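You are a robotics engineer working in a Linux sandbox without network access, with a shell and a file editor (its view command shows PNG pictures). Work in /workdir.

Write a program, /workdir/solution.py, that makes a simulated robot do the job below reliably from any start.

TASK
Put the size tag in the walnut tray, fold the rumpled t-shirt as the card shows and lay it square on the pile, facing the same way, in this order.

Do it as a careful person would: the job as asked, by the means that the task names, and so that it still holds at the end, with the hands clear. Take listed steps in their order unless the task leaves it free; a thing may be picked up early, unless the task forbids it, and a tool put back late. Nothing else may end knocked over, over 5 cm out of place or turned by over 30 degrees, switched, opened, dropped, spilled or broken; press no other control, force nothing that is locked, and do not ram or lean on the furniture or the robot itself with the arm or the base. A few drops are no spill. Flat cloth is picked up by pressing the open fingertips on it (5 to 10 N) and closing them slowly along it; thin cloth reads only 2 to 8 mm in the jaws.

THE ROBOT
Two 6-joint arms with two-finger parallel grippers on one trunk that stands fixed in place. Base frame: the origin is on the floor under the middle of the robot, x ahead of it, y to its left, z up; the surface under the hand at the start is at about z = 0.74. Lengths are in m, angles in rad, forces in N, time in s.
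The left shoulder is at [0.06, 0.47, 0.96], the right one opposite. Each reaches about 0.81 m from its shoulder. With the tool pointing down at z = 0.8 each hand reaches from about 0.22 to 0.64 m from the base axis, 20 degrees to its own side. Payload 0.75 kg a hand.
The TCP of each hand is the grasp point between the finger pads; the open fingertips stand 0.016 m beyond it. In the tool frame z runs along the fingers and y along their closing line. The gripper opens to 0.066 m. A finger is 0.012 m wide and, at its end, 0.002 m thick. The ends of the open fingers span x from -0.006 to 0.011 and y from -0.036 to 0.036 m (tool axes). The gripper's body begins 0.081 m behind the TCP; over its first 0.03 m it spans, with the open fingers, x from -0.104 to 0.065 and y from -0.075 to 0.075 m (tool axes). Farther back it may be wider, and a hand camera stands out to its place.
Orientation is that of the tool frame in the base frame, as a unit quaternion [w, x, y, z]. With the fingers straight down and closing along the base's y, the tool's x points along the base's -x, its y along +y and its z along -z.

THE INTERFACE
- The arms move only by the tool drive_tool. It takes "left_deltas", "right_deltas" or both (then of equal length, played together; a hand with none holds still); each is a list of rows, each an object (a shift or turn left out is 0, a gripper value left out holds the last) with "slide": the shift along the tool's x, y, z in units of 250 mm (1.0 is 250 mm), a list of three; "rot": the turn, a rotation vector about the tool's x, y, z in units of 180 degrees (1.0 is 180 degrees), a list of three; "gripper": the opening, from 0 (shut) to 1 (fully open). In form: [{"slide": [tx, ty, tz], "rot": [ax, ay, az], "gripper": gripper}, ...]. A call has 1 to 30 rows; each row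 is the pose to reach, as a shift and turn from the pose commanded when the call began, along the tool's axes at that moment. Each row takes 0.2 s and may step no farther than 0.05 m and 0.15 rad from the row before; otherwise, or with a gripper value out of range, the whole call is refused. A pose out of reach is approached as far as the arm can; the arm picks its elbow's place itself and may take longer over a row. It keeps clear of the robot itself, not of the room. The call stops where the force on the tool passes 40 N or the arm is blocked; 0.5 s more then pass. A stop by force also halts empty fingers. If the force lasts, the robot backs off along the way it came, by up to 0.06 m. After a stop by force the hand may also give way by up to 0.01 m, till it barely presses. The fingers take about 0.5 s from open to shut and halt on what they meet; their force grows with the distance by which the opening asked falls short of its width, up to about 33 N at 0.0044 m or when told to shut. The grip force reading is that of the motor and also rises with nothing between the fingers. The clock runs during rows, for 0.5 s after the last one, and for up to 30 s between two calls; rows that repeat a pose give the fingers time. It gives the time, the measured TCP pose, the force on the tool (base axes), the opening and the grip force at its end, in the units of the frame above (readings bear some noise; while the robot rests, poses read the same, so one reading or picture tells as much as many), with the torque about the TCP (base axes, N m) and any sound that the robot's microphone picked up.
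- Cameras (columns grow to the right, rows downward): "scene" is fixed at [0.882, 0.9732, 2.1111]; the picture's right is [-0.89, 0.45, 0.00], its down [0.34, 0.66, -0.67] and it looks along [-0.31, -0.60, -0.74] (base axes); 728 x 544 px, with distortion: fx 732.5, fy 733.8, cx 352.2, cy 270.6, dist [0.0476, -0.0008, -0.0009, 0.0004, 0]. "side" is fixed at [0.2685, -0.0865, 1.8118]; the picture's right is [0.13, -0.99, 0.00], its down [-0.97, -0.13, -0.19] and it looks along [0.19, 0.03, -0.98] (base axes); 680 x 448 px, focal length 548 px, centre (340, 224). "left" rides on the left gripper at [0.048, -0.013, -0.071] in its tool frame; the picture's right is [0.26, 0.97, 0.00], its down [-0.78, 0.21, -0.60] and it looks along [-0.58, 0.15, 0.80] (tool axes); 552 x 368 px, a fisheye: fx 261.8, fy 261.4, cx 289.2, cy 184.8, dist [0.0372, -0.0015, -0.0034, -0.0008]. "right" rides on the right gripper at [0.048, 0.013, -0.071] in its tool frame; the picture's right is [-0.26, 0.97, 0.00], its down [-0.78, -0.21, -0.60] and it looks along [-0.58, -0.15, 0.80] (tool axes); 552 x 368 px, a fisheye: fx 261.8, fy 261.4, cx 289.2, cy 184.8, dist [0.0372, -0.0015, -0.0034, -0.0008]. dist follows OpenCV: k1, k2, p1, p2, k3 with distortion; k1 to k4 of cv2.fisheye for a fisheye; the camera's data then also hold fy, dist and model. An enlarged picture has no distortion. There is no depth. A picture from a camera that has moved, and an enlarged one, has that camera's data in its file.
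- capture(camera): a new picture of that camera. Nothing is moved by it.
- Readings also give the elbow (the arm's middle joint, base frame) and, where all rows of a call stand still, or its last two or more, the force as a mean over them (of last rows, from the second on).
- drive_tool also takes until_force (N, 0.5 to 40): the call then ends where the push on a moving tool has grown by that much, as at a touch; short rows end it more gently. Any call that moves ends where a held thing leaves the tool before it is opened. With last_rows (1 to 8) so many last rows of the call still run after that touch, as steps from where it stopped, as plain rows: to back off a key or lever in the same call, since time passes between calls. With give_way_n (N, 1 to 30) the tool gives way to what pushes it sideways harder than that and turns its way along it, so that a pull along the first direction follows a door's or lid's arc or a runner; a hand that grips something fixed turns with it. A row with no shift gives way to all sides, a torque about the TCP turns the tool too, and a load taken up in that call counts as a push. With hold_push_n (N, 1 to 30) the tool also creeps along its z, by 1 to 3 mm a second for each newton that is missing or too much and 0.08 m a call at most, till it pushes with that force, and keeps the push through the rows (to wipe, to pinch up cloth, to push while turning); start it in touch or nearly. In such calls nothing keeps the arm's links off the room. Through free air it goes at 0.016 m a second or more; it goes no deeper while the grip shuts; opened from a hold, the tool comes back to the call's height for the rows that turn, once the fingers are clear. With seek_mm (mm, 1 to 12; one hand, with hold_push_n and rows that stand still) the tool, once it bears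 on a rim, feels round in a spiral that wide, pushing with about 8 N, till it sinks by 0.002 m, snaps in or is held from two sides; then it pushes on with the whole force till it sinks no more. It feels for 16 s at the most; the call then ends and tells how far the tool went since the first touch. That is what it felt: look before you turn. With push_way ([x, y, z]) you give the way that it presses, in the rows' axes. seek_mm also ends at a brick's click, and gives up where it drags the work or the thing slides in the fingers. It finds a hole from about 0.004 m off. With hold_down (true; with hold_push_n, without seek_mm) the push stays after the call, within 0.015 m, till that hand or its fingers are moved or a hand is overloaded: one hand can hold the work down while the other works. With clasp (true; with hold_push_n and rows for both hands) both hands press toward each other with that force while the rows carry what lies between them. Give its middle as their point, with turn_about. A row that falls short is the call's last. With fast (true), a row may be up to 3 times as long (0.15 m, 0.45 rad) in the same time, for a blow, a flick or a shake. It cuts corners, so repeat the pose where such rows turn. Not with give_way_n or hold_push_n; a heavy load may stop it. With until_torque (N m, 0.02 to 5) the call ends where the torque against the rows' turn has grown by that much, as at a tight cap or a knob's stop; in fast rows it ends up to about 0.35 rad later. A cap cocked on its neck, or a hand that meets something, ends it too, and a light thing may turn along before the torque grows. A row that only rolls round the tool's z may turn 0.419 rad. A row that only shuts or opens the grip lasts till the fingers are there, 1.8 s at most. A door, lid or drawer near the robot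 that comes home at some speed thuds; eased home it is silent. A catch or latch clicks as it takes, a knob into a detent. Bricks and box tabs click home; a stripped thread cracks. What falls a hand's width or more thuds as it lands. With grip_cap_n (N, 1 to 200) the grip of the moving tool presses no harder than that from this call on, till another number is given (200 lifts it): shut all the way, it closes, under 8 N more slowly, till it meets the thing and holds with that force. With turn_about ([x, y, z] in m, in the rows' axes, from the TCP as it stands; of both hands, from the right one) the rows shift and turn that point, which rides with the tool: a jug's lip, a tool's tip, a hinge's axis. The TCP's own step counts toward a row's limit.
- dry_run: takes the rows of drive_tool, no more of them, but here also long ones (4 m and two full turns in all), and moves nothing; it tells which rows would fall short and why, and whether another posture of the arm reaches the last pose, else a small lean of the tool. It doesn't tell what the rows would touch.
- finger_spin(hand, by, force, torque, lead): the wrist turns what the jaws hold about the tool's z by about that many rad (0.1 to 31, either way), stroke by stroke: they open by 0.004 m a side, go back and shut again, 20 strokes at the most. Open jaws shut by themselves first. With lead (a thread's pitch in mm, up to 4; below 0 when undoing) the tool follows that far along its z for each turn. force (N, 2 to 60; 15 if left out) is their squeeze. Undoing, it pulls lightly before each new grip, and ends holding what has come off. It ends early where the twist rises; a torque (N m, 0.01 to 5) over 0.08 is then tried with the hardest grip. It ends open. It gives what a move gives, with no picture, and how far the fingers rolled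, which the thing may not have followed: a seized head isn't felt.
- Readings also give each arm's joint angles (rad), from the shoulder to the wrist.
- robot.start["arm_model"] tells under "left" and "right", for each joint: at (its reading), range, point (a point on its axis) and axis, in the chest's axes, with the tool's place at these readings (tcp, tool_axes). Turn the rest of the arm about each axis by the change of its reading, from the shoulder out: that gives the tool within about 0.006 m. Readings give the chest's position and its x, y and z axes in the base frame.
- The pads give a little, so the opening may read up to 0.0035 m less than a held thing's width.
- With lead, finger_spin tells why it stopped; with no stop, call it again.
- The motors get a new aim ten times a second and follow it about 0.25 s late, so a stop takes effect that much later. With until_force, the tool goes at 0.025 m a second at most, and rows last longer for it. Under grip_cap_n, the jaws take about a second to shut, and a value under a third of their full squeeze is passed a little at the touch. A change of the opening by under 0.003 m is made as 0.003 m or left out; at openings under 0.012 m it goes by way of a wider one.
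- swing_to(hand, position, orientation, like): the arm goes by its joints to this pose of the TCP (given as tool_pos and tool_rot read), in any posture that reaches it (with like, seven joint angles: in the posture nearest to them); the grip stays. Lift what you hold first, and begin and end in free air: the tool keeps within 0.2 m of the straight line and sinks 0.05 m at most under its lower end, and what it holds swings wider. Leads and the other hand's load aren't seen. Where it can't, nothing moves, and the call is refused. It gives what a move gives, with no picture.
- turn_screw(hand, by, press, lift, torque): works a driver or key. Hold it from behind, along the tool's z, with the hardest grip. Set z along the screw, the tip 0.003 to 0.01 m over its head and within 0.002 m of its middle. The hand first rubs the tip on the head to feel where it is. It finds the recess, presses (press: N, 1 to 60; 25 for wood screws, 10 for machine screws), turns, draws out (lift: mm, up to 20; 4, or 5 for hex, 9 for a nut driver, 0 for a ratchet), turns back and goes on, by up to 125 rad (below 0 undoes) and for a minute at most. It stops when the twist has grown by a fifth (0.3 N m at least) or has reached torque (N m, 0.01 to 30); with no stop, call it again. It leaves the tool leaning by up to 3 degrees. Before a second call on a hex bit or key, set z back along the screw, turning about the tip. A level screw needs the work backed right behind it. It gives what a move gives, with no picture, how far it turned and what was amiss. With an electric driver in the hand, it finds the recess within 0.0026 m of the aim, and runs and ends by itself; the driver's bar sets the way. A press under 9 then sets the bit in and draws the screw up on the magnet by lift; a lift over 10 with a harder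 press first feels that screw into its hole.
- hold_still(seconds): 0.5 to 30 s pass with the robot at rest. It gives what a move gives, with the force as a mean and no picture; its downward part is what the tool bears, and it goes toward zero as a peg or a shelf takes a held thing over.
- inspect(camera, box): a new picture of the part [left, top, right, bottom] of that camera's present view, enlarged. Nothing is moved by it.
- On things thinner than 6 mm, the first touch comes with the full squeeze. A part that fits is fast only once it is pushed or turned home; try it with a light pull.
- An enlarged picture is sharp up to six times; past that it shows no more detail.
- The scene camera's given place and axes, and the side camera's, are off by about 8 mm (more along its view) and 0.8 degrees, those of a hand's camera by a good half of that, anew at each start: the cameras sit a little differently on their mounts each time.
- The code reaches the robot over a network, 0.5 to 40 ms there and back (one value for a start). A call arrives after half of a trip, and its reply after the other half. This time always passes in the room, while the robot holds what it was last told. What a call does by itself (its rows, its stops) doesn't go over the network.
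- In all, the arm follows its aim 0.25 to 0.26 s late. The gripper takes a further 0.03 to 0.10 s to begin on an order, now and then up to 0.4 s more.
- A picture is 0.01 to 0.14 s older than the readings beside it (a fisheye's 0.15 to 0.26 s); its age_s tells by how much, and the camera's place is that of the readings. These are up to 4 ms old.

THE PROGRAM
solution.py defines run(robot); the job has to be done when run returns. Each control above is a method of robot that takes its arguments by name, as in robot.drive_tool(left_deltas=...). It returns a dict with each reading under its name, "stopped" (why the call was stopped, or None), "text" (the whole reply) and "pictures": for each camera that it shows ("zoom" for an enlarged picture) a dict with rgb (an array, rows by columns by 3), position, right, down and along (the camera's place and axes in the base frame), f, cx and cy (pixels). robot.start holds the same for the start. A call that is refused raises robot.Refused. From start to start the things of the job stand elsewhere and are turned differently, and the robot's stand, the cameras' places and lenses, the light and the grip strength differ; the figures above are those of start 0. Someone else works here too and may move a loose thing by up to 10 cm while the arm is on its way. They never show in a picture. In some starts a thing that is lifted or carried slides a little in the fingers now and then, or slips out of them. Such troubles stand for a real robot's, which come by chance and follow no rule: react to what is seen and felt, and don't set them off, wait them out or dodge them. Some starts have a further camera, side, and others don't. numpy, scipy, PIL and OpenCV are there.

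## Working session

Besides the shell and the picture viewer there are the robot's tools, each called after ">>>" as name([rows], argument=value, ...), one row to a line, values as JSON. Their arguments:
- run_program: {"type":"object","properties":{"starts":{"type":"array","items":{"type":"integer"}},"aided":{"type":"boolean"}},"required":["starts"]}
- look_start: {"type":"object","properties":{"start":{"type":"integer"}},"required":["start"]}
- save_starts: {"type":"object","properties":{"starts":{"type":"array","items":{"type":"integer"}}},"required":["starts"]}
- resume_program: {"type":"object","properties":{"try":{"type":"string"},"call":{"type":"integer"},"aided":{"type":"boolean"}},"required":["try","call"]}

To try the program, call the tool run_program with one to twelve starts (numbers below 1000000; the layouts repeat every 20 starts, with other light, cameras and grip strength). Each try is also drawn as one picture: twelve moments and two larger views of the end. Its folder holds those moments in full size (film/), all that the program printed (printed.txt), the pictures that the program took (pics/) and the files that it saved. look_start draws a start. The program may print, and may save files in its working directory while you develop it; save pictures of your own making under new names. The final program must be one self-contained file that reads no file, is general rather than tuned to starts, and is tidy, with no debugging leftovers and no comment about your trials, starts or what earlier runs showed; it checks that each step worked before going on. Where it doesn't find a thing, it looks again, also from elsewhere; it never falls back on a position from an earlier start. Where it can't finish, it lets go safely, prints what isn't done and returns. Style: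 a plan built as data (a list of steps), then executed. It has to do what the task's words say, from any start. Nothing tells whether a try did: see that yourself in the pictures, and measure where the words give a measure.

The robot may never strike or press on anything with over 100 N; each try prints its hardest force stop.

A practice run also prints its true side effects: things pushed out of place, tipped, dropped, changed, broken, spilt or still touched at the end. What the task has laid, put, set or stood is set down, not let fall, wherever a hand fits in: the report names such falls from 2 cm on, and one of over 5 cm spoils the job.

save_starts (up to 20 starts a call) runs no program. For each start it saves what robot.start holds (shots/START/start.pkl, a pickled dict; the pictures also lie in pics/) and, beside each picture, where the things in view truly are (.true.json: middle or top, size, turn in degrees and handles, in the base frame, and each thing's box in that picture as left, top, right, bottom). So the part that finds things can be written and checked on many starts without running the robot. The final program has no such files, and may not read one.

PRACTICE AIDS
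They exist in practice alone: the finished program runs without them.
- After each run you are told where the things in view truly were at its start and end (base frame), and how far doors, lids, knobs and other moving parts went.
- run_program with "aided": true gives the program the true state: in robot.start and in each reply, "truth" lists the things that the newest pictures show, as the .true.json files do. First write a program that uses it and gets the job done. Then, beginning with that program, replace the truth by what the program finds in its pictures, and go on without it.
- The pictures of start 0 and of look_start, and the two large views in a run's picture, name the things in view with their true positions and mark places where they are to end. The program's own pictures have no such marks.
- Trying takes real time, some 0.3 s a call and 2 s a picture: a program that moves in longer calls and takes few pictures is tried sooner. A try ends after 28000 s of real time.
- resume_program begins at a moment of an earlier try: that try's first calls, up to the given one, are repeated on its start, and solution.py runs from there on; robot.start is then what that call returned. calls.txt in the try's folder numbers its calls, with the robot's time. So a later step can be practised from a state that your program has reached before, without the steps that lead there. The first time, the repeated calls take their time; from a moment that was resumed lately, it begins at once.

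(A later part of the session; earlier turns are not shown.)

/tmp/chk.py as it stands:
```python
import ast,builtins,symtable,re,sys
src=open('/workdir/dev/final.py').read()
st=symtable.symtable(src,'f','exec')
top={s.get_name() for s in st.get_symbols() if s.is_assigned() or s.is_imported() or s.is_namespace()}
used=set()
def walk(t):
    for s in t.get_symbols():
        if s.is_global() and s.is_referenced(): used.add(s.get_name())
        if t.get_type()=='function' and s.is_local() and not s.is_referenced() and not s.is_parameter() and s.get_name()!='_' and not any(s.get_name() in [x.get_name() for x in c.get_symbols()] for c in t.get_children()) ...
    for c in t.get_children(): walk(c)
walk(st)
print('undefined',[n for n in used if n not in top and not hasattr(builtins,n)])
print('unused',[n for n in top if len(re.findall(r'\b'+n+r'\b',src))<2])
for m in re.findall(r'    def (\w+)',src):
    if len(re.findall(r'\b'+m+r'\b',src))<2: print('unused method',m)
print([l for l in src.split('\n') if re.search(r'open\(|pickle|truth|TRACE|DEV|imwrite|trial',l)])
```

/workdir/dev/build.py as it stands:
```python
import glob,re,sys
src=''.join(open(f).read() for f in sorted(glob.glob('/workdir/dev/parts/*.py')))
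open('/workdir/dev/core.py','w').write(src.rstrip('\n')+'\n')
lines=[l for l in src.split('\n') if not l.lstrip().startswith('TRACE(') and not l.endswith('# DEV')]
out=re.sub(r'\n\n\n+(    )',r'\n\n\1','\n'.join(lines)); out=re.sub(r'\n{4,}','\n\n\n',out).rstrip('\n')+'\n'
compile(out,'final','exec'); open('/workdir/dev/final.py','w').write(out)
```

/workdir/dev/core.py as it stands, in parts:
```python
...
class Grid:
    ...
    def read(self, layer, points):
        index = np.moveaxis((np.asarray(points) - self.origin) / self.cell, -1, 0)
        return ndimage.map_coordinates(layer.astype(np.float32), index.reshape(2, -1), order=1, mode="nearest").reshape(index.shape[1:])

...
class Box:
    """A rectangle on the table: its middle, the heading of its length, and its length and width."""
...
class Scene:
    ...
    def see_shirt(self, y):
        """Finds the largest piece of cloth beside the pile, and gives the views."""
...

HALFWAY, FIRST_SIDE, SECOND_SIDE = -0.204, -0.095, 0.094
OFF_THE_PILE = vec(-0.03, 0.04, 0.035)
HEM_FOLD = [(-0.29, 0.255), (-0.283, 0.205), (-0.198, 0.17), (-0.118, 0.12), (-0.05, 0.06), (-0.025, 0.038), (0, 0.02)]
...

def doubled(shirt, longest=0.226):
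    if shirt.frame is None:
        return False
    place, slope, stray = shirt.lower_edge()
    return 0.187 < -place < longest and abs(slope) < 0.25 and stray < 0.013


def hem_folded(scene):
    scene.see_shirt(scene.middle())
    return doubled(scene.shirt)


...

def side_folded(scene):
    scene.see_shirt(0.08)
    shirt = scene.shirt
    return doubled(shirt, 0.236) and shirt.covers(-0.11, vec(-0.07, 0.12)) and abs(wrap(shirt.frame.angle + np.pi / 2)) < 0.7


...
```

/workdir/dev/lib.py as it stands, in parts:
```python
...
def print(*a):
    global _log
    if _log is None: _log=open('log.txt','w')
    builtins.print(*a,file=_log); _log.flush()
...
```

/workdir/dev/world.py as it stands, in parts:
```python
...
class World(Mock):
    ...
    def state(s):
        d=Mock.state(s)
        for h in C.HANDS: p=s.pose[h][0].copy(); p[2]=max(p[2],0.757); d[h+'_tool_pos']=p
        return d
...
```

View /workdir/v/a.png

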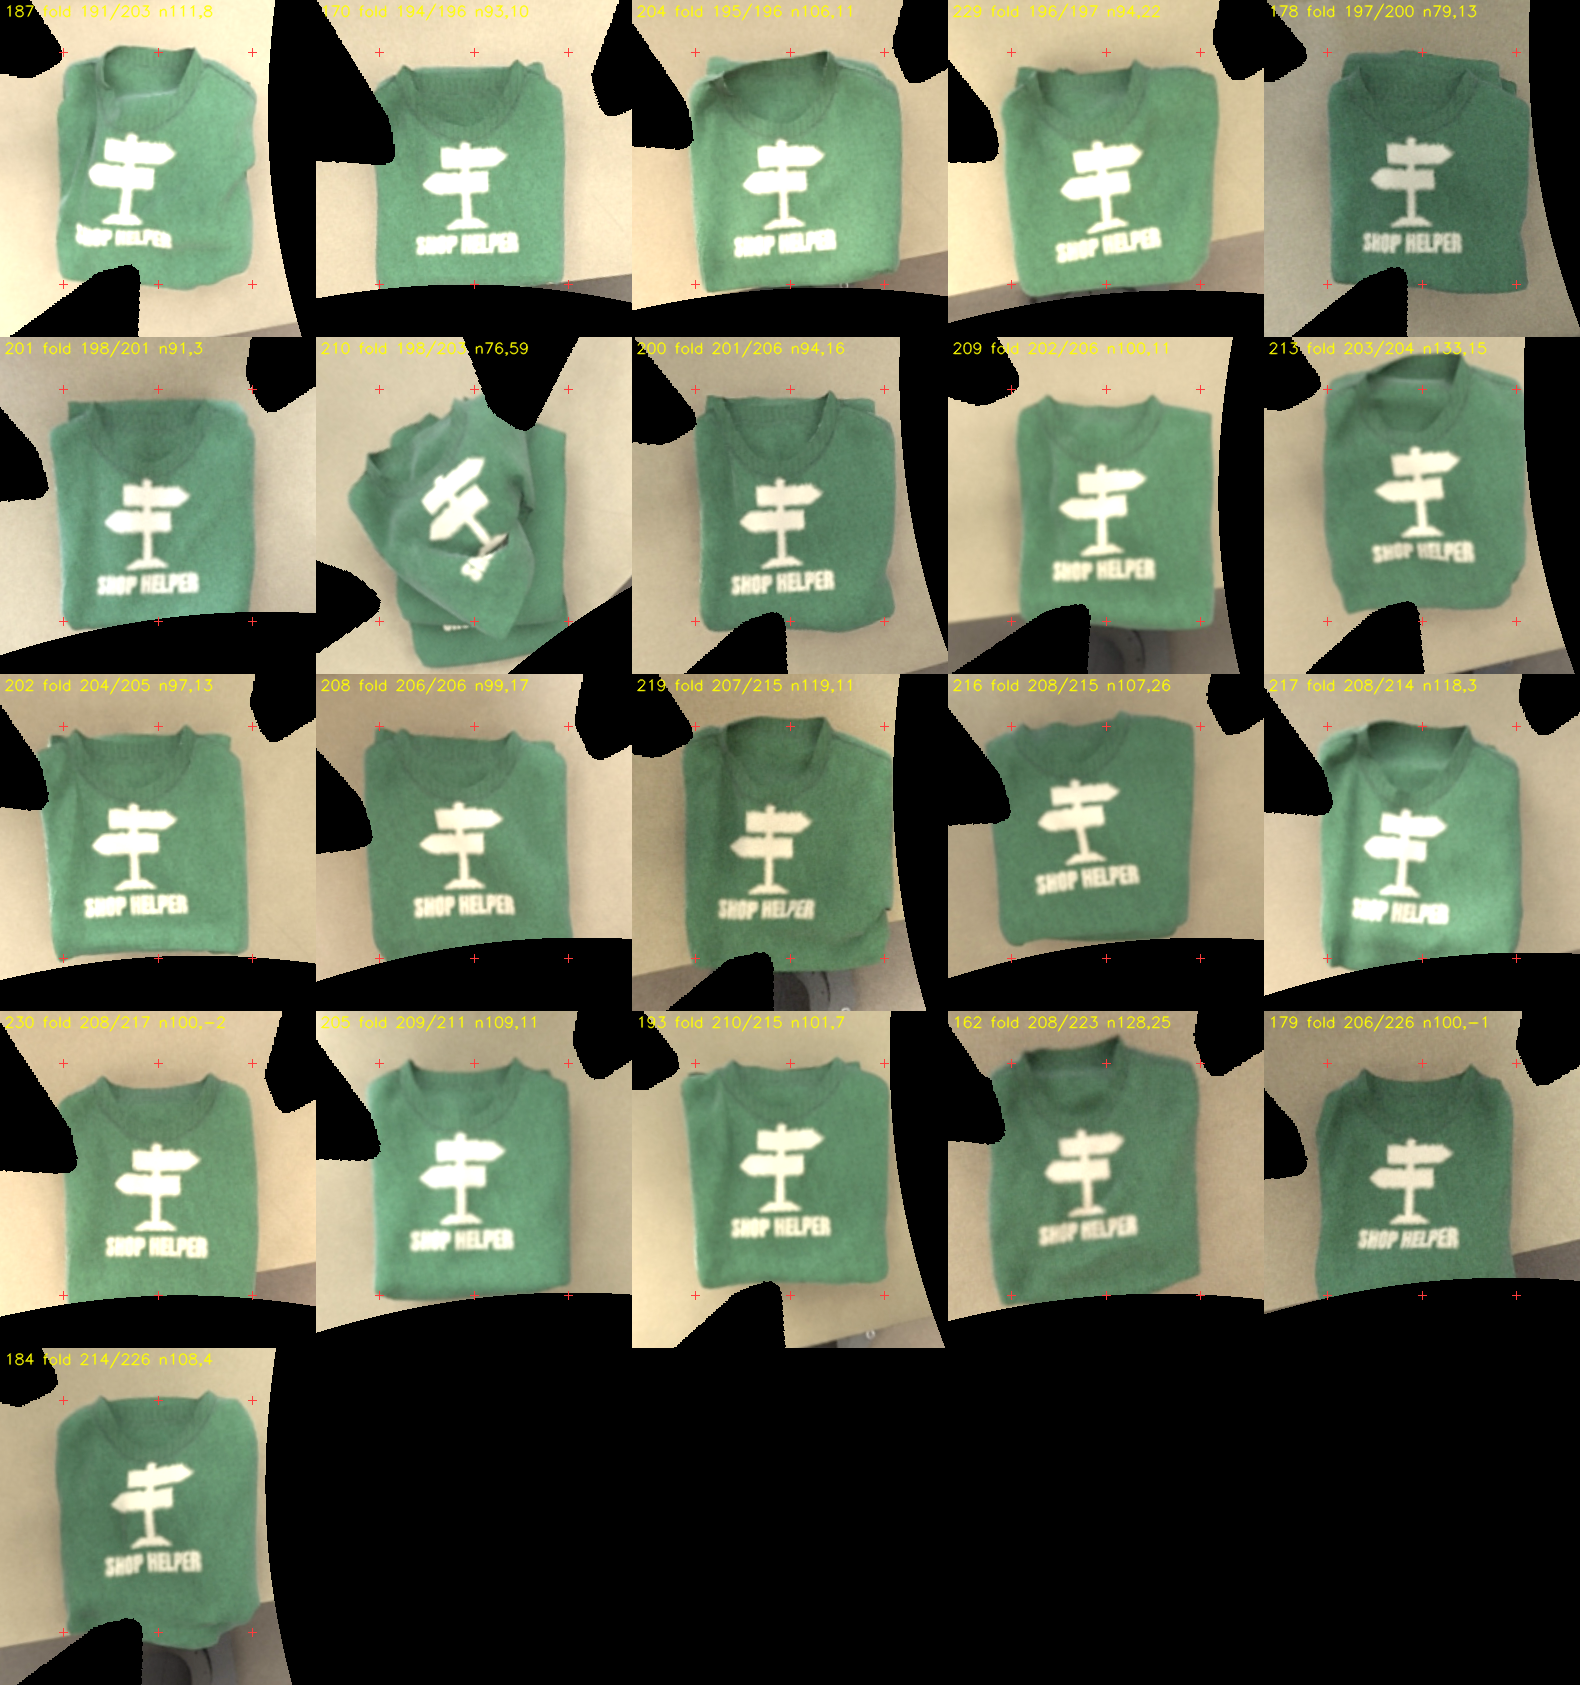

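```bash
cd /workdir/dev; sed -n 1400,1463p final.py; cd ../runs; for r in 029_start209 031_start244 031_start251 030_start234 028_start185 027_start177; do echo "== $r"; grep -aE "^(step|result|pinch|see shirt|PRINT|hold|DROP)" $r/log.txt | awk '/^result side False/{f=1} f' | cut -c1-150 | sed 's/v[0-9]*_[a-z]* | truth.*//' | awk '/^result hem/{print; exit} {print}' | head -24; done
```

```text
def shoulder_holds(shirt):
    """The hold by the shoulders, where they can be told. It lays the collar near, and turns a shirt over whose collar is far."""
    with suppress(Failed):
        if shirt.frame:
            way_round = -1 if abs(wrap(shirt.frame.angle - np.pi)) < 1.9 else 1
            across = 0.11 if shirt.lower_edge()[0] < -0.28 else 0.072
            spots = {hand: Spot(shirt.shoulder(way_round * SIGN[hand], across), shirt.frame.angle + np.pi / 2) for hand in HANDS}
            span = max(np.linalg.norm(spots["left"].place - spots["right"].place) + 0.008, 2 * across)
            return [Hold(spots, 0.45, wrap(heading(vec(way_round, 0)) - shirt.frame.angle), -1, span)]
    return []


def hem_holds(scene):
    """The hold by the hem, which turns the shirt over unless its print shows. If that keeps failing, it wasn't the hem."""
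    tips = scene.shirt.hem_tips()
    if tips is None:
        return []
    scene.hem_pulls += 1
    if scene.hem_pulls % 4 == 0:
        return corner_holds(scene.shirt, np.pi / 2 if scene.hem_pulls % 8 else -np.pi / 2)
    turning, toward = wrap(np.pi / 2 - heading(tips[0].place - tips[1].place)), -1 if scene.shirt.frame else 1
    return [by_corners(*tips, turning, toward) if abs(turning) < 1.9 else by_corners(*tips[::-1], wrap(turning + np.pi), -toward)]


def lay_out(scene, hold):
    body, y = scene.body, scene.middle()
    pinch(body, hold.spots, hold.grip, hold.turning)
    if hold.toward > 0:
        far = min(scene.farthest(y), 0.06 + np.sqrt(0.705**2 - (0.315 + y) ** 2))
        x = max(min(far, 0.655), scene.edge + 0.39)
        course = [(min(out, far - x), up) for out, up in lay_course(0.39, x - 0.245)]
        drape(body, vec(x, y), np.pi / 2, vec(1, 0), course, span=hold.span)
        body.let_go(HANDS, 0.45)
    else:
        far = min(scene.farthest(y), 0.68)
        x = max(0.25, far - 0.39, scene.edge + 0.05)
        drape(body, vec(x, y), np.pi / 2, vec(-1, 0), lay_course(0.385, far - x), span=hold.span)
        body.let_go(HANDS, 0.35, vec(-0.025, 0))


def draw_in(scene):
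    """Fetches a shirt that both hands can't get at with one of them."""
    body = scene.body
    body.move({hand: [mirrored(hand, *PARKED)] for hand in HANDS})
    for tip in sorted(scene.shirt.tips, key=lambda tip: np.linalg.norm(tip.place - HEAP_PLACE)):
        hand = "left" if tip.place[1] > 0 else "right"
        if pinch_poses(body, {hand: spot_at(tip)}, 0.55):
            pinch(body, {hand: spot_at(tip)}, 0.55)
            return heap_up(body, hand)
    raise Failed("the shirt shows no corner within reach")


def spread(scene):
    """Lifts the shirt and lays it out, by the best hold that the hands can take."""
    scene.body.room.pop("heap", None)
    if scene.shirt is None:
        scene.see_shirt(np.clip(scene.heap[:, 1].mean(), -0.08, 0.08))
    scene.hem_pulls = 0 if scene.shirt.frame else scene.hem_pulls
    for hold in shoulder_holds(scene.shirt) + hem_holds(scene) + corner_holds(scene.shirt):
        if pinch_poses(scene.body, hold.spots, hold.grip, hold.turning):
            return lay_out(scene, hold)
    draw_in(scene)

== 029_start209
result side False
step spread 158.2
pinch 170.2 {'left': (0.0046, array([ 0.0015, -0.0026,  0.004 ])), 'right': (0.003, array([-0.0005,  0.0035,  0.0004]))}
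see shirt Shirt(0.21 0.10 None None) 
result spread False
step spread 195.7
pinch 205.5 {'left': (0.0023, array([0.0031, 0.0015, 0.0015])), 'right': (0.003, array([-0.0006,  0.0029,  0.0032]))}
see shirt Shirt(0.28 0.14 None None) 
result spread False
step spread 222.6
pinch 230.4 {'left': (0.0023, array([0.0056, 0.0003, 0.0022])), 'right': (0.0036, array([0.0011, 0.0016, 0.0013]))}
see shirt Shirt(0.34 0.59 None None) 
result spread False
step spread 245.4
pinch 257.7 {'left': (0.0033, array([-0.0043, -0.0072,  0.0017])), 'right': (0.0036, array([0.0004, 0.0039, 0.0023]))}
see shirt Shirt(0.77 0.32 Box([ 0.4746 -0.1417], -116.7, [0. 0.]) (array([-0.3294, -0.759 ,  0.0242]), [-26, 8, 3, -5, -12])) 
result spread False
step spread 275.5
pinch 289.1 {'left': (0.0046, array([ 0.0055, -0.0013,  0.0034])), 'right': (0.003, array([0.0021, 0.0006, 0.0019]))}
see shirt Shirt(0.94 0.06 Box([ 0.3021 -0.0124], -171.7, [0. 0.]) (array([-0.4057,  0.023 ,  0.0063]), [-7, -3, -1, -7, -19])) 
result spread False
step spread 317.4
pinch 325.7 {'left': (0.003, array([ 0.0049, -0.0006,  0.0029])), 'right': (0.0043, array([0.0052, 0.0024, 0.0033]))}
see shirt Shirt(0.95 0.05 Box([0.2867 0.0007], -177.8, [0. 0.]) (array([-0.416 ,  0.0789,  0.0012]), [-10, -5, -4, -11, -18])) 
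== 031_start244
result side False
step spread 204.1
pinch 216.2 {'left': (0.0065, array([ 0.0039, -0.0038,  0.0026])), 'right': (0.0053, array([0.0003, 0.0051, 0.0027]))}
PRINT Trying to spread the shirt: the cloth slipped out of the fingers.
see shirt Shirt(0.59 0.39 None None) 
result spread False
step spread 240.6
pinch 250.5 {'left': (0.0042, array([ 0.0005, -0.0002,  0.001 ])), 'right': (0.0027, array([0.0036, 0.0014, 0.003 ]))}
see shirt Shirt(0.37 0.74 None None) 
result spread False
step spread 269.4
pinch 282.3 {'left': (0.0027, array([0.006 , 0.0057, 0.0033])), 'right': (0.005, array([0.0023, 0.0045, 0.0029]))}
see shirt Shirt(0.64 0.13 None None) 
result spread False
step spread 301.8
pinch 309.8 {'left': (0.0023, array([ 0.0015, -0.0047,  0.0026])), 'right': (0.0036, array([0.0015, 0.0021, 0.0014]))}
see shirt Shirt(0.94 0.09 Box([ 0.3096 -0.032 ], -173.8, [0. 0.]) (array([-0.4011,  0.0426,  0.0016]), [-4, -4, -5, -15, -27])) 
result spread True
step hem 327.6
pinch 339.4 {'left': (0.0025, array([ 0.0018, -0.0002,  0.0025])), 'right': (0.0027, array([ 0.0005, -0.0003,  0.002 ]))}
see shirt Shirt(0.94 0.05 Box([ 0.3728 -0.0028], -179.0, [0. 0.]) (array([-0.1962, -0.0178,  0.0014]), [24, 25, 23, 21, 19])) 
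result hem True
== 031_start251
result side False
step spread 218.1
pinch 233.0 {'left': (0.0036, array([ 0.0009, -0.0027,  0.0055])), 'right': (0.004, array([-0.0016,  0.0042,  0.0047]))}
see shirt Shirt(0.93 0.03 Box([ 0.2051 -0.0041], 177.6, [0. 0.]) (array([-0.4223,  0.005 ,  0.0051]), [-5, -6, -25, -57, -92])) 
result spread False
step spread 264.8
pinch 276.1 {'left': (0.0022, array([ 0.0041, -0.0022,  0.0036])), 'right': (0.0032, array([0.0028, 0.0013, 0.0028]))}
see shirt Shirt(0.94 0.02 Box([0.1893 0.0118], 179.4, [0. 0.]) (array([-0.4209,  0.0219,  0.0024]), [-11, -30, -27, -30, -36])) 
result spread True
step hem 298.7
pinch 309.7 {'left': (0.0032, array([ 0.0046, -0.0004,  0.0024])), 'right': (0.0029, array([0.0019, 0.0014, 0.0031]))}
see shirt Shirt(0.95 0.02 Box([ 0.3341 -0.0004], -178.8, [0. 0.]) (array([-0.2071,  0.0397,  0.0011]), [-7, -5, -8, -9, -13])) 
result hem True
== 030_start234
result side False
step spread 284.5
pinch 292.7 {'left': (0.0029, array([-0.0079, -0.0049,  0.0001])), 'right': (0.0029, array([ 0.007 , -0.0013,  0.0014]))}
see shirt Shirt(0.32 0.33 None None) 
result spread False
step spread 310.0
pinch 321.2 {'left': (0.0038, array([0.0045, 0.0019, 0.0018])), 'right': (0.0038, array([-0.002 ,  0.0026,  0.0015]))}
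see shirt Shirt(0.94 0.05 Box([0.2701 0.0191], -176.3, [0. 0.]) (array([-0.4227,  0.0092,  0.0012]), [-17, -15, -18, -25, -34])) 
result spread True
step hem 337.7
pinch 348.6 {'left': (0.0029, array([ 0.0018, -0.001 ,  0.0021])), 'right': (0.0026, array([0.0015, 0.0006, 0.0022]))}
see shirt Shirt(0.95 0.05 Box([0.3389 0.0414], -178.1, [0. 0.]) (array([-0.1934,  0.025 ,  0.0012]), [35, 39, 40, 39, 37])) 
result hem True
== 028_start185
result side False
step spread 320.2
pinch 334.9 {'left': (0.0037, array([ 0.0021, -0.0032,  0.0056])), 'right': (0.0019, array([0.0025, 0.0027, 0.001 ]))}
see shirt Shirt(0.29 0.19 None None) 
result spread False
step spread 355.7
pinch 364.0 {'left': (0.0026, array([-0.0148, -0.0062,  0.0013])), 'right': (0.0034, array([-0.0008,  0.006 , -0.0004]))}
see shirt Shirt(0.91 0.09 Box([0.2844 0.0048], 178.0, [0. 0.]) (array([-0.4057, -0.0433,  0.0027]), [-20, -33, -40, -51, -65])) 
result spread False
step spread 378.4
pinch 391.1 {'left': (0.0029, array([ 0.006 , -0.0034,  0.0034])), 'right': (0.0037, array([0.005 , 0.0022, 0.0005]))}
see shirt Shirt(0.35 0.33 None None) 
result spread False
step spread 405.8
pinch 414.4 {'left': (0.0037, array([ 0.0042, -0.0031,  0.0037])), 'right': (0.0034, array([0.0042, 0.0003, 0.0008]))}
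see shirt Shirt(0.91 0.10 Box([ 0.2818 -0.0015], -178.4, [0. 0.]) (array([-0.3989, -0.0298,  0.0023]), [-16, -22, -33, -41, -54])) 
result spread True
step hem 429.0
pinch 440.8 {'left': (0.0022, array([ 0.003 , -0.0033,  0.003 ])), 'right': (0.0026, array([0.0006, 0.0009, 0.0008]))}
see shirt Shirt(0.94 0.06 Box([ 0.3308 -0.0102], 179.6, [0. 0.]) (array([-0.2087,  0.0178,  0.0016]), [-8, -17, -37, -40, -44])) 
result hem True
== 027_start177
result side False
step spread 283.3
pinch 297.8 {'left': (0.0035, array([ 0.0026, -0.0033,  0.0052])), 'right': (0.0029, array([0.0042, 0.0025, 0.0051]))}
see shirt Shirt(0.89 0.19 Box([ 0.2472 -0.0166], -175.0, [0. 0.]) (array([-0.4297, -0.0943,  0.0043]), [-16, -30, -68, -94, -116])) 
result spread False
step spread 327.5
pinch 339.2 {'left': (0.0031, array([ 0.0054, -0.0027,  0.0027])), 'right': (0.0044, array([0.0027, 0.001 , 0.0027]))}
see shirt Shirt(0.71 0.21 Box([0.2463 0.0117], -174.6, [0. 0.]) (array([-0.4055,  0.0848,  0.0025]), [-27, -7, -10, -10, -8])) 
result spread False
step spread 361.0
pinch 372.4 {'left': (0.0035, array([ 0.005 , -0.0026,  0.0029])), 'right': (0.0042, array([0.004 , 0.0026, 0.0028]))}
see shirt Shirt(0.87 0.11 Box([0.2367 0.0101], 179.5, [0. 0.]) (array([-0.4129,  0.002 ,  0.002 ]), [-28, -39, -37, -34, -36])) 
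result spread True
step hem 393.9
pinch 405.2 {'left': (0.0037, array([ 0.0015, -0.0033,  0.0027])), 'right': (0.0031, array([0.0039, 0.0018, 0.003 ]))}
see shirt Shirt(0.87 0.11 Box([ 0.3056 -0.0075], -178.1, [0. 0.]) (array([-0.2215,  0.0663,  0.0015]), [-1, 8, -9, -17, -26])) 
result hem True
```

```bash
cd /workdir/dev; cat > e33.py <<'E'
import glob
def sub(a,b):
    n=0
    for p in glob.glob('/workdir/dev/parts/*.py'):
        s=open(p).read()
        if a in s: n+=s.count(a); open(p,'w').write(s.replace(a,b))
    assert n==1,(a,n)
sub('HALFWAY, FIRST_SIDE, SECOND_SIDE = -0.204, -0.095, 0.094\n','HALFWAY, FIRST_SIDE, SECOND_SIDE = -0.206, -0.095, 0.094\nREFOLD_UNTIL = 300\n')
sub('def doubled(shirt, longest=0.226):','def doubled(shirt, spare=0.0):')
sub('return 0.187 < -place < longest and','return 0.187 < -place < 0.222 + spare and')
sub('''def side_folded(scene):
    scene.see_shirt(0.08)
    shirt = scene.shirt
    return doubled(shirt, 0.236) and''','''def side_folded(scene):
    """A fold that has come out a little long passes only when it is too late to start afresh."""
    scene.see_shirt(0.08)
    shirt, spare = scene.shirt, 0.014 if scene.body.state["clock"] > REFOLD_UNTIL else 0.0
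    return doubled(shirt, spare) and''')
E
python3 e33.py && python3 build.py && diff final_032.py final.py; python3 /tmp/chk.py | grep -v "unused local"; cp -r parts parts_033; cp final.py final_033.py; cp core.py core_033.py; cp final.py /workdir/solution.py; python3 - <<'E'
import final as F, types, numpy as np
class Sh:
    frame=F.Box((0,0),-np.pi/2)
    def __init__(s,p): s.p=p
    def lower_edge(s): return s.p,0.0,0.001
    def covers(s,*a): return True
for p,t in ((-0.21,200),(-0.228,200),(-0.228,320)):
    sc=types.SimpleNamespace(shirt=Sh(p),see_shirt=lambda y:None,middle=lambda:0,body=types.SimpleNamespace(state={'clock':t}))
    print(p,t,F.side_folded(sc),F.hem_folded(sc))
E
```

```text
1369c1369,1370
< HALFWAY, FIRST_SIDE, SECOND_SIDE = -0.204, -0.095, 0.094
---
> HALFWAY, FIRST_SIDE, SECOND_SIDE = -0.206, -0.095, 0.094
> REFOLD_UNTIL = 300
1489c1490
< def doubled(shirt, longest=0.226):
---
> def doubled(shirt, spare=0.0):
1493c1494
<     return 0.187 < -place < longest and abs(slope) < 0.25 and stray < 0.013
---
>     return 0.187 < -place < 0.222 + spare and abs(slope) < 0.25 and stray < 0.013
1524a1526
>     """A fold that has come out a little long passes only when it is too late to start afresh."""
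1526,1527c1528,1529
<     shirt = scene.shirt
<     return doubled(shirt, 0.236) and shirt.covers(-0.11, vec(-0.07, 0.12)) and abs(wrap(shirt.frame.angle + np.pi / 2)) < 0.7
---
>     shirt, spare = scene.shirt, 0.014 if scene.body.state["clock"] > REFOLD_UNTIL else 0.0
>     return doubled(shirt, spare) and shirt.covers(-0.11, vec(-0.07, 0.12)) and abs(wrap(shirt.frame.angle + np.pi / 2)) < 0.7
undefined []
unused []
[]
-0.21 200 True True
-0.228 200 False False
-0.228 320 True False
```

>>> run_program(starts=[270,271,272,273,274,275,276,277,278,279])

```text
start 270: the program ran to its end; ended at 351 s after 219 calls; force stops 1, the hardest at 40 N; side effects: none; picture: runs/033_start270/film.png
truly, at the start (base frame, m): size tag middle [0.53, -0.365, 0.791], turned -96.0 degrees; walnut tray top [0.402, 0.24, 0.745], turned -79.0 degrees; rumpled green t-shirt middle [0.545, -0.029, 0.773], its own corners (two of the hem, then the upper outer ends) [[0.492, -0.108, 0.742], [0.47, 0.067, 0.745], [0.54, 0.039, 0.741], [0.548, -0.051, 0.741]], the middle of its top edge [0.562, 0.036, 0.742], 18% lying open; walnut tray middle [0.402, 0.24, 0.751], turned -79.0 degrees; folded green t-shirt middle [0.553, -0.374, 0.771], turned -101.0 degrees; folded green t-shirt middle [0.563, -0.377, 0.75], turned -103.0 degrees
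truly, at the end (base frame, m): size tag middle [0.407, 0.258, 0.754], turned 11.0 degrees; walnut tray top [0.405, 0.258, 0.745], turned -80.0 degrees; rumpled green t-shirt middle [0.548, -0.368, 0.793], its own corners (two of the hem, then the upper outer ends) [[0.656, -0.339, 0.791], [0.646, -0.388, 0.783], [0.587, -0.33, 0.783], [0.571, -0.414, 0.792]], the middle of its top edge [0.656, -0.357, 0.793], 27% lying open; walnut tray middle [0.405, 0.258, 0.751], turned -80.0 degrees; folded green t-shirt middle [0.55, -0.362, 0.771], turned -95.0 degrees; folded green t-shirt middle [0.558, -0.363, 0.75], turned -94.0 degrees
The job is done.

start 271: the program ran to its end; ended at 312 s after 195 calls; force stops 0; side effects: none; picture: runs/033_start271/film.png
truly, at the start (base frame, m): size tag middle [0.372, -0.328, 0.791], turned -113.0 degrees; walnut tray top [0.424, 0.411, 0.745], turned -88.0 degrees; rumpled green t-shirt middle [0.397, 0.12, 0.773], its own corners (two of the hem, then the upper outer ends) [[0.319, 0.065, 0.742], [0.363, 0.236, 0.745], [0.417, 0.185, 0.741], [0.392, 0.099, 0.741]], the middle of its top edge [0.436, 0.174, 0.742], 18% lying open; folded green t-shirt middle [0.391, -0.344, 0.771], turned -117.0 degrees; walnut tray middle [0.424, 0.411, 0.751], turned -88.0 degrees; folded green t-shirt middle [0.4, -0.34, 0.75], turned -120.0 degrees
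truly, at the end (base frame, m): size tag middle [0.421, 0.408, 0.754], turned -179.0 degrees; walnut tray top [0.424, 0.411, 0.745], turned -88.0 degrees; rumpled green t-shirt middle [0.39, -0.337, 0.793], its own corners (two of the hem, then the upper outer ends) [[0.496, -0.352, 0.783], [0.475, -0.373, 0.783], [0.439, -0.307, 0.783], [0.386, -0.374, 0.796]], the middle of its top edge [0.497, -0.37, 0.787], 28% lying open; folded green t-shirt middle [0.398, -0.343, 0.771], turned -111.0 degrees; folded green t-shirt middle [0.406, -0.347, 0.75], turned -112.0 degrees; walnut tray middle [0.424, 0.411, 0.751], turned -88.0 degrees
The job is done.

start 272: the program ran to its end; ended at 354 s after 217 calls; force stops 0; side effects: none; picture: runs/033_start272/film.png
truly, at the start (base frame, m): size tag middle [0.434, -0.321, 0.791], turned -75.0 degrees; walnut tray top [0.531, 0.261, 0.745], turned -69.0 degrees; rumpled green t-shirt middle [0.53, -0.016, 0.773], its own corners (two of the hem, then the upper outer ends) [[0.508, -0.108, 0.742], [0.428, 0.05, 0.745], [0.503, 0.047, 0.741], [0.54, -0.035, 0.741]], the middle of its top edge [0.524, 0.052, 0.742], 19% lying open; walnut tray middle [0.531, 0.261, 0.751], turned -69.0 degrees; folded green t-shirt middle [0.459, -0.321, 0.771], turned -80.0 degrees; folded green t-shirt middle [0.47, -0.309, 0.75], turned -82.0 degrees
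truly, at the end (base frame, m): size tag middle [0.526, 0.264, 0.754], turned -160.0 degrees; walnut tray top [0.53, 0.265, 0.745], turned -69.0 degrees; rumpled green t-shirt middle [0.446, -0.338, 0.793], its own corners (two of the hem, then the upper outer ends) [[0.532, -0.292, 0.786], [0.539, -0.33, 0.783], [0.476, -0.297, 0.783], [0.476, -0.371, 0.792]], the middle of its top edge [0.551, -0.297, 0.787], 29% lying open; folded green t-shirt middle [0.449, -0.329, 0.771], turned -77.0 degrees; folded green t-shirt middle [0.458, -0.32, 0.75], turned -77.0 degrees; walnut tray middle [0.53, 0.265, 0.751], turned -69.0 degrees
The job is done.

start 273: the program ran to its end; ended at 320 s after 203 calls; force stops 0; side effects: none; picture: runs/033_start273/film.png
truly, at the start (base frame, m): size tag middle [0.394, -0.37, 0.791], turned -67.0 degrees; walnut tray top [0.34, 0.335, 0.745], turned -58.0 degrees; rumpled green t-shirt middle [0.482, 0.085, 0.773], its own corners (two of the hem, then the upper outer ends) [[0.461, -0.007, 0.742], [0.379, 0.149, 0.745], [0.454, 0.147, 0.741], [0.493, 0.066, 0.741]], the middle of its top edge [0.476, 0.152, 0.742], 18% lying open; folded green t-shirt middle [0.419, -0.367, 0.771], turned -72.0 degrees; folded green t-shirt middle [0.428, -0.356, 0.75], turned -74.0 degrees; walnut tray middle [0.34, 0.335, 0.751], turned -58.0 degrees
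truly, at the end (base frame, m): size tag middle [0.334, 0.341, 0.754], turned -60.0 degrees; walnut tray top [0.336, 0.34, 0.745], turned -58.0 degrees; rumpled green t-shirt middle [0.405, -0.359, 0.793], its own corners (two of the hem, then the upper outer ends) [[0.489, -0.307, 0.783], [0.5, -0.339, 0.783], [0.423, -0.307, 0.783], [0.439, -0.384, 0.791]], the middle of its top edge [0.513, -0.323, 0.784], 28% lying open; folded green t-shirt middle [0.416, -0.362, 0.771], turned -75.0 degrees; walnut tray middle [0.336, 0.34, 0.751], turned -58.0 degrees; folded green t-shirt middle [0.425, -0.357, 0.75], turned -75.0 degrees
The job is done.

start 274: the program ran to its end; ended at 355 s after 217 calls; force stops 0; side effects: none; picture: runs/033_start274/film.png
truly, at the start (base frame, m): size tag middle [0.46, -0.266, 0.791], turned -88.0 degrees; walnut tray top [0.414, 0.284, 0.745], turned -110.0 degrees; rumpled green t-shirt middle [0.458, 0.022, 0.773], its own corners (two of the hem, then the upper outer ends) [[0.437, -0.07, 0.742], [0.356, 0.087, 0.745], [0.43, 0.085, 0.741], [0.469, 0.003, 0.741]], the middle of its top edge [0.452, 0.09, 0.742], 18% lying open; walnut tray middle [0.414, 0.284, 0.751], turned -110.0 degrees; folded green t-shirt middle [0.485, -0.272, 0.771], turned -93.0 degrees; folded green t-shirt middle [0.495, -0.272, 0.75], turned -96.0 degrees
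truly, at the end (base frame, m): size tag middle [0.407, 0.291, 0.754], turned 161.0 degrees; walnut tray top [0.41, 0.292, 0.745], turned -109.0 degrees; rumpled green t-shirt middle [0.456, -0.272, 0.796], its own corners (two of the hem, then the upper outer ends) [[0.575, -0.238, 0.785], [0.545, -0.278, 0.783], [0.49, -0.233, 0.783], [0.458, -0.313, 0.796]], the middle of its top edge [0.561, -0.274, 0.788], 25% lying open; folded green t-shirt middle [0.463, -0.271, 0.771], turned -98.0 degrees; walnut tray middle [0.41, 0.292, 0.751], turned -109.0 degrees; folded green t-shirt middle [0.47, -0.273, 0.75], turned -98.0 degrees
The job is done.

start 275: the program ran to its end; ended at 512 s after 284 calls; force stops 0; side effects: none; picture: runs/033_start275/film.png
truly, at the start (base frame, m): size tag middle [0.389, -0.269, 0.791], turned -110.0 degrees; walnut tray top [0.365, 0.28, 0.745], turned -120.0 degrees; rumpled green t-shirt middle [0.42, 0.097, 0.773], its own corners (two of the hem, then the upper outer ends) [[0.402, 0.004, 0.742], [0.314, 0.157, 0.745], [0.389, 0.158, 0.741], [0.431, 0.078, 0.741]], the middle of its top edge [0.411, 0.163, 0.742], 19% lying open; walnut tray middle [0.365, 0.28, 0.751], turned -120.0 degrees; folded green t-shirt middle [0.41, -0.284, 0.771], turned -115.0 degrees; folded green t-shirt middle [0.419, -0.28, 0.75], turned -118.0 degrees
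truly, at the end (base frame, m): size tag middle [0.357, 0.287, 0.754], turned 151.0 degrees; walnut tray top [0.362, 0.288, 0.745], turned -120.0 degrees; rumpled green t-shirt middle [0.388, -0.288, 0.794], its own corners (two of the hem, then the upper outer ends) [[0.516, -0.272, 0.789], [0.441, -0.316, 0.79], [0.448, -0.279, 0.783], [0.401, -0.327, 0.799]], the middle of its top edge [0.497, -0.337, 0.785], 30% lying open; folded green t-shirt middle [0.393, -0.29, 0.771], turned -118.0 degrees; walnut tray middle [0.362, 0.288, 0.751], turned -120.0 degrees; folded green t-shirt middle [0.402, -0.285, 0.75], turned -118.0 degrees
The job is done.

start 276: the program ran to its end; ended at 313 s after 192 calls; force stops 0; side effects: none; picture: runs/033_start276/film.png
truly, at the start (base frame, m): size tag middle [0.379, -0.529, 0.791], turned -82.0 degrees; walnut tray top [0.451, 0.214, 0.745], turned -74.0 degrees; rumpled green t-shirt middle [0.516, -0.103, 0.773], its own corners (two of the hem, then the upper outer ends) [[0.48, -0.19, 0.742], [0.425, -0.022, 0.745], [0.498, -0.036, 0.741], [0.523, -0.123, 0.741]], the middle of its top edge [0.52, -0.035, 0.742], 18% lying open; walnut tray middle [0.451, 0.214, 0.751], turned -74.0 degrees; folded green t-shirt middle [0.404, -0.533, 0.771], turned -87.0 degrees; folded green t-shirt middle [0.415, -0.527, 0.75], turned -89.0 degrees
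truly, at the end (base frame, m): size tag middle [0.448, 0.22, 0.754], turned -73.0 degrees; walnut tray top [0.447, 0.22, 0.745], turned -73.0 degrees; rumpled green t-shirt middle [0.394, -0.532, 0.793], its own corners (two of the hem, then the upper outer ends) [[0.499, -0.499, 0.783], [0.469, -0.538, 0.783], [0.421, -0.494, 0.783], [0.394, -0.527, 0.801]], the middle of its top edge [0.514, -0.525, 0.789], 29% lying open; folded green t-shirt middle [0.397, -0.531, 0.771], turned -89.0 degrees; walnut tray middle [0.447, 0.22, 0.751], turned -73.0 degrees; folded green t-shirt middle [0.411, -0.53, 0.75], turned -89.0 degrees; folding card middle [0.756, -0.273, 0.873], turned -80.0 degrees
The job is done.

start 277: the program ran to its end; ended at 364 s after 222 calls; force stops 0; side effects: none; picture: runs/033_start277/film.png
truly, at the start (base frame, m): size tag middle [0.47, -0.451, 0.791], turned -99.0 degrees; walnut tray top [0.367, 0.094, 0.745], turned -105.0 degrees; rumpled green t-shirt middle [0.552, -0.068, 0.773], its own corners (two of the hem, then the upper outer ends) [[0.522, -0.158, 0.742], [0.456, 0.006, 0.745], [0.53, -0.003, 0.741], [0.561, -0.088, 0.741]], the middle of its top edge [0.552, -0.001, 0.742], 19% lying open; folded green t-shirt middle [0.493, -0.462, 0.771], turned -103.0 degrees; walnut tray middle [0.367, 0.094, 0.751], turned -105.0 degrees; folded green t-shirt middle [0.502, -0.463, 0.75], turned -106.0 degrees
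truly, at the end (base frame, m): size tag middle [0.358, 0.104, 0.754], turned -103.0 degrees; walnut tray top [0.36, 0.096, 0.745], turned -103.0 degrees; rumpled green t-shirt middle [0.488, -0.448, 0.792], its own corners (two of the hem, then the upper outer ends) [[0.566, -0.449, 0.783], [0.592, -0.48, 0.783], [0.508, -0.405, 0.783], [0.514, -0.485, 0.794]], the middle of its top edge [0.601, -0.451, 0.787], 28% lying open; folded green t-shirt middle [0.498, -0.444, 0.771], turned -94.0 degrees; folded green t-shirt middle [0.505, -0.45, 0.75], turned -94.0 degrees; walnut tray middle [0.36, 0.096, 0.751], turned -103.0 degrees
The job is done.

start 278: the program ran to its end; ended at 368 s after 222 calls; force stops 0; side effects: none; picture: runs/033_start278/film.png
truly, at the start (base frame, m): size tag middle [0.459, -0.404, 0.791], turned -115.0 degrees; walnut tray top [0.346, 0.251, 0.745], turned -102.0 degrees; rumpled green t-shirt middle [0.386, -0.077, 0.773], its own corners (two of the hem, then the upper outer ends) [[0.356, -0.167, 0.742], [0.29, -0.003, 0.745], [0.364, -0.012, 0.741], [0.395, -0.097, 0.741]], the middle of its top edge [0.386, -0.01, 0.742], 18% lying open; folded green t-shirt middle [0.477, -0.421, 0.771], turned -120.0 degrees; folded green t-shirt middle [0.486, -0.418, 0.75], turned -123.0 degrees; walnut tray middle [0.346, 0.251, 0.751], turned -102.0 degrees
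truly, at the end (base frame, m): size tag middle [0.345, 0.255, 0.754], turned 173.0 degrees; walnut tray top [0.343, 0.256, 0.745], turned -99.0 degrees; rumpled green t-shirt middle [0.451, -0.425, 0.792], its own corners (two of the hem, then the upper outer ends) [[0.534, -0.458, 0.783], [0.498, -0.497, 0.783], [0.469, -0.41, 0.783], [0.459, -0.461, 0.794]], the middle of its top edge [0.552, -0.48, 0.784], 30% lying open; folded green t-shirt middle [0.466, -0.425, 0.771], turned -122.0 degrees; walnut tray middle [0.343, 0.256, 0.751], turned -99.0 degrees; folded green t-shirt middle [0.474, -0.421, 0.75], turned -121.0 degrees
The job is done.

start 279: the program ran to its end; ended at 361 s after 232 calls; force stops 0; side effects: none; picture: runs/033_start279/film.png
truly, at the start (base frame, m): size tag middle [0.489, -0.399, 0.791], turned -88.0 degrees; walnut tray top [0.429, 0.316, 0.745], turned -91.0 degrees; rumpled green t-shirt middle [0.527, -0.002, 0.773], its own corners (two of the hem, then the upper outer ends) [[0.48, -0.084, 0.742], [0.447, 0.09, 0.745], [0.518, 0.066, 0.741], [0.531, -0.023, 0.741]], the middle of its top edge [0.54, 0.064, 0.742], 18% lying open; folded green t-shirt middle [0.514, -0.405, 0.771], turned -92.0 degrees; walnut tray middle [0.429, 0.316, 0.751], turned -91.0 degrees; folded green t-shirt middle [0.524, -0.404, 0.75], turned -95.0 degrees
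truly, at the end (base frame, m): size tag middle [0.425, 0.322, 0.754], turned -1.0 degrees; walnut tray top [0.429, 0.321, 0.745], turned -91.0 degrees; rumpled green t-shirt middle [0.495, -0.41, 0.793], its own corners (two of the hem, then the upper outer ends) [[0.594, -0.413, 0.784], [0.6, -0.448, 0.783], [0.517, -0.379, 0.783], [0.505, -0.43, 0.786]], the middle of its top edge [0.599, -0.409, 0.792], 29% lying open; walnut tray middle [0.429, 0.321, 0.751], turned -91.0 degrees; folded green t-shirt middle [0.506, -0.408, 0.771], turned -95.0 degrees; folded green t-shirt middle [0.515, -0.403, 0.75], turned -95.0 degrees
The job is done.
```

```bash
cd /workdir/dev; cat > t33.py <<'E'
import numpy as np
D={270:([0.548,-0.368],[[0.656,-0.339],[0.646,-0.388],[0.587,-0.33],[0.571,-0.414]],[0.656,-0.357],[0.55,-0.362],-95,[0.553,-0.374],-101),
271:([0.39,-0.337],[[0.496,-0.352],[0.475,-0.373],[0.439,-0.307],[0.386,-0.374]],[0.497,-0.37],[0.398,-0.343],-111,[0.391,-0.344],-117),
272:([0.446,-0.338],[[0.532,-0.292],[0.539,-0.33],[0.476,-0.297],[0.476,-0.371]],[0.551,-0.297],[0.449,-0.329],-77,[0.459,-0.321],-80),
273:([0.405,-0.359],[[0.489,-0.307],[0.5,-0.339],[0.423,-0.307],[0.439,-0.384]],[0.513,-0.323],[0.416,-0.362],-75,[0.419,-0.367],-72),
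274:([0.456,-0.272],[[0.575,-0.238],[0.545,-0.278],[0.49,-0.233],[0.458,-0.313]],[0.561,-0.274],[0.463,-0.271],-98,[0.485,-0.272],-93),
275:([0.388,-0.288],[[0.516,-0.272],[0.441,-0.316],[0.448,-0.279],[0.401,-0.327]],[0.497,-0.337],[0.393,-0.29],-118,[0.41,-0.284],-115),
276:([0.394,-0.532],[[0.499,-0.499],[0.469,-0.538],[0.421,-0.494],[0.394,-0.527]],[0.514,-0.525],[0.397,-0.531],-89,[0.404,-0.533],-87),
277:([0.488,-0.448],[[0.566,-0.449],[0.592,-0.48],[0.508,-0.405],[0.514,-0.485]],[0.601,-0.451],[0.498,-0.444],-94,[0.493,-0.462],-103),
278:([0.451,-0.425],[[0.534,-0.458],[0.498,-0.497],[0.469,-0.41],[0.459,-0.461]],[0.552,-0.48],[0.466,-0.425],-122,[0.477,-0.421],-120),
279:([0.495,-0.41],[[0.594,-0.413],[0.6,-0.448],[0.517,-0.379],[0.505,-0.43]],[0.599,-0.409],[0.506,-0.408],-95,[0.514,-0.405],-92)}
for k,(m,c,n,p,a,p0,a0) in D.items():
    t=np.radians(a+90); R=np.array([[np.cos(t),np.sin(t)],[-np.sin(t),np.cos(t)]]); L=lambda q:(1000*(np.array(q)-p)@R.T).round().astype(int).tolist()
    print(k,'mid',L(m),'neck',L(n),'hem',L(c[:2]),'sleeves',L(c[2:]),'pile moved',round(1000*np.linalg.norm(np.subtract(p,p0))),a-a0)
E
python3 t33.py; python3 hh2.py 033 270 271 272 273 274; cp /workdir/v/a.png /workdir/v/b.png; python3 hh2.py 033 275 276 277 278 279; cat /workdir/runs/033_start27?/printed.txt | sort | uniq -c; cmp /workdir/solution.py /workdir/runs/033_start270/solution.py && echo same
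```

```text
270 mid [-1, -6] neck [105, 14] hem [[104, 32], [98, -18]] sleeves [[34, 35], [25, -50]] pile moved 12 6
271 mid [-10, 3] neck [102, 10] hem [[95, 27], [83, 0]] sleeves [[25, 48], [0, -33]] pile moved 7 6
272 mid [-5, -8] neck [107, 8] hem [[89, 17], [87, -21]] sleeves [[34, 25], [17, -47]] pile moved 13 3
273 mid [-10, 6] neck [104, 13] hem [[85, 34], [87, 0]] sleeves [[21, 51], [17, -27]] pile moved 6 -3
274 mid [-7, -2] neck [97, 11] hem [[106, 48], [82, 4]] sleeves [[21, 41], [1, -42]] pile moved 22 -5
275 mid [-5, -1] neck [114, 7] hem [[100, 74], [55, 0]] sleeves [[43, 36], [24, -29]] pile moved 18 -3
276 mid [-3, -1] neck [117, 4] hem [[103, 30], [72, -8]] sleeves [[25, 37], [-3, 4]] pile moved 7 -2
277 mid [-10, -5] neck [103, 0] hem [[68, 0], [96, -29]] sleeves [[7, 40], [19, -40]] pile moved 19 9
278 mid [-13, -8] neck [102, -1] hem [[75, 8], [65, -44]] sleeves [[-5, 14], [13, -34]] pile moved 12 -2
279 mid [-11, -3] neck [93, 7] hem [[88, 3], [97, -32]] sleeves [[8, 30], [1, -22]] pile moved 9 -3
     10 The job is done.
same
```

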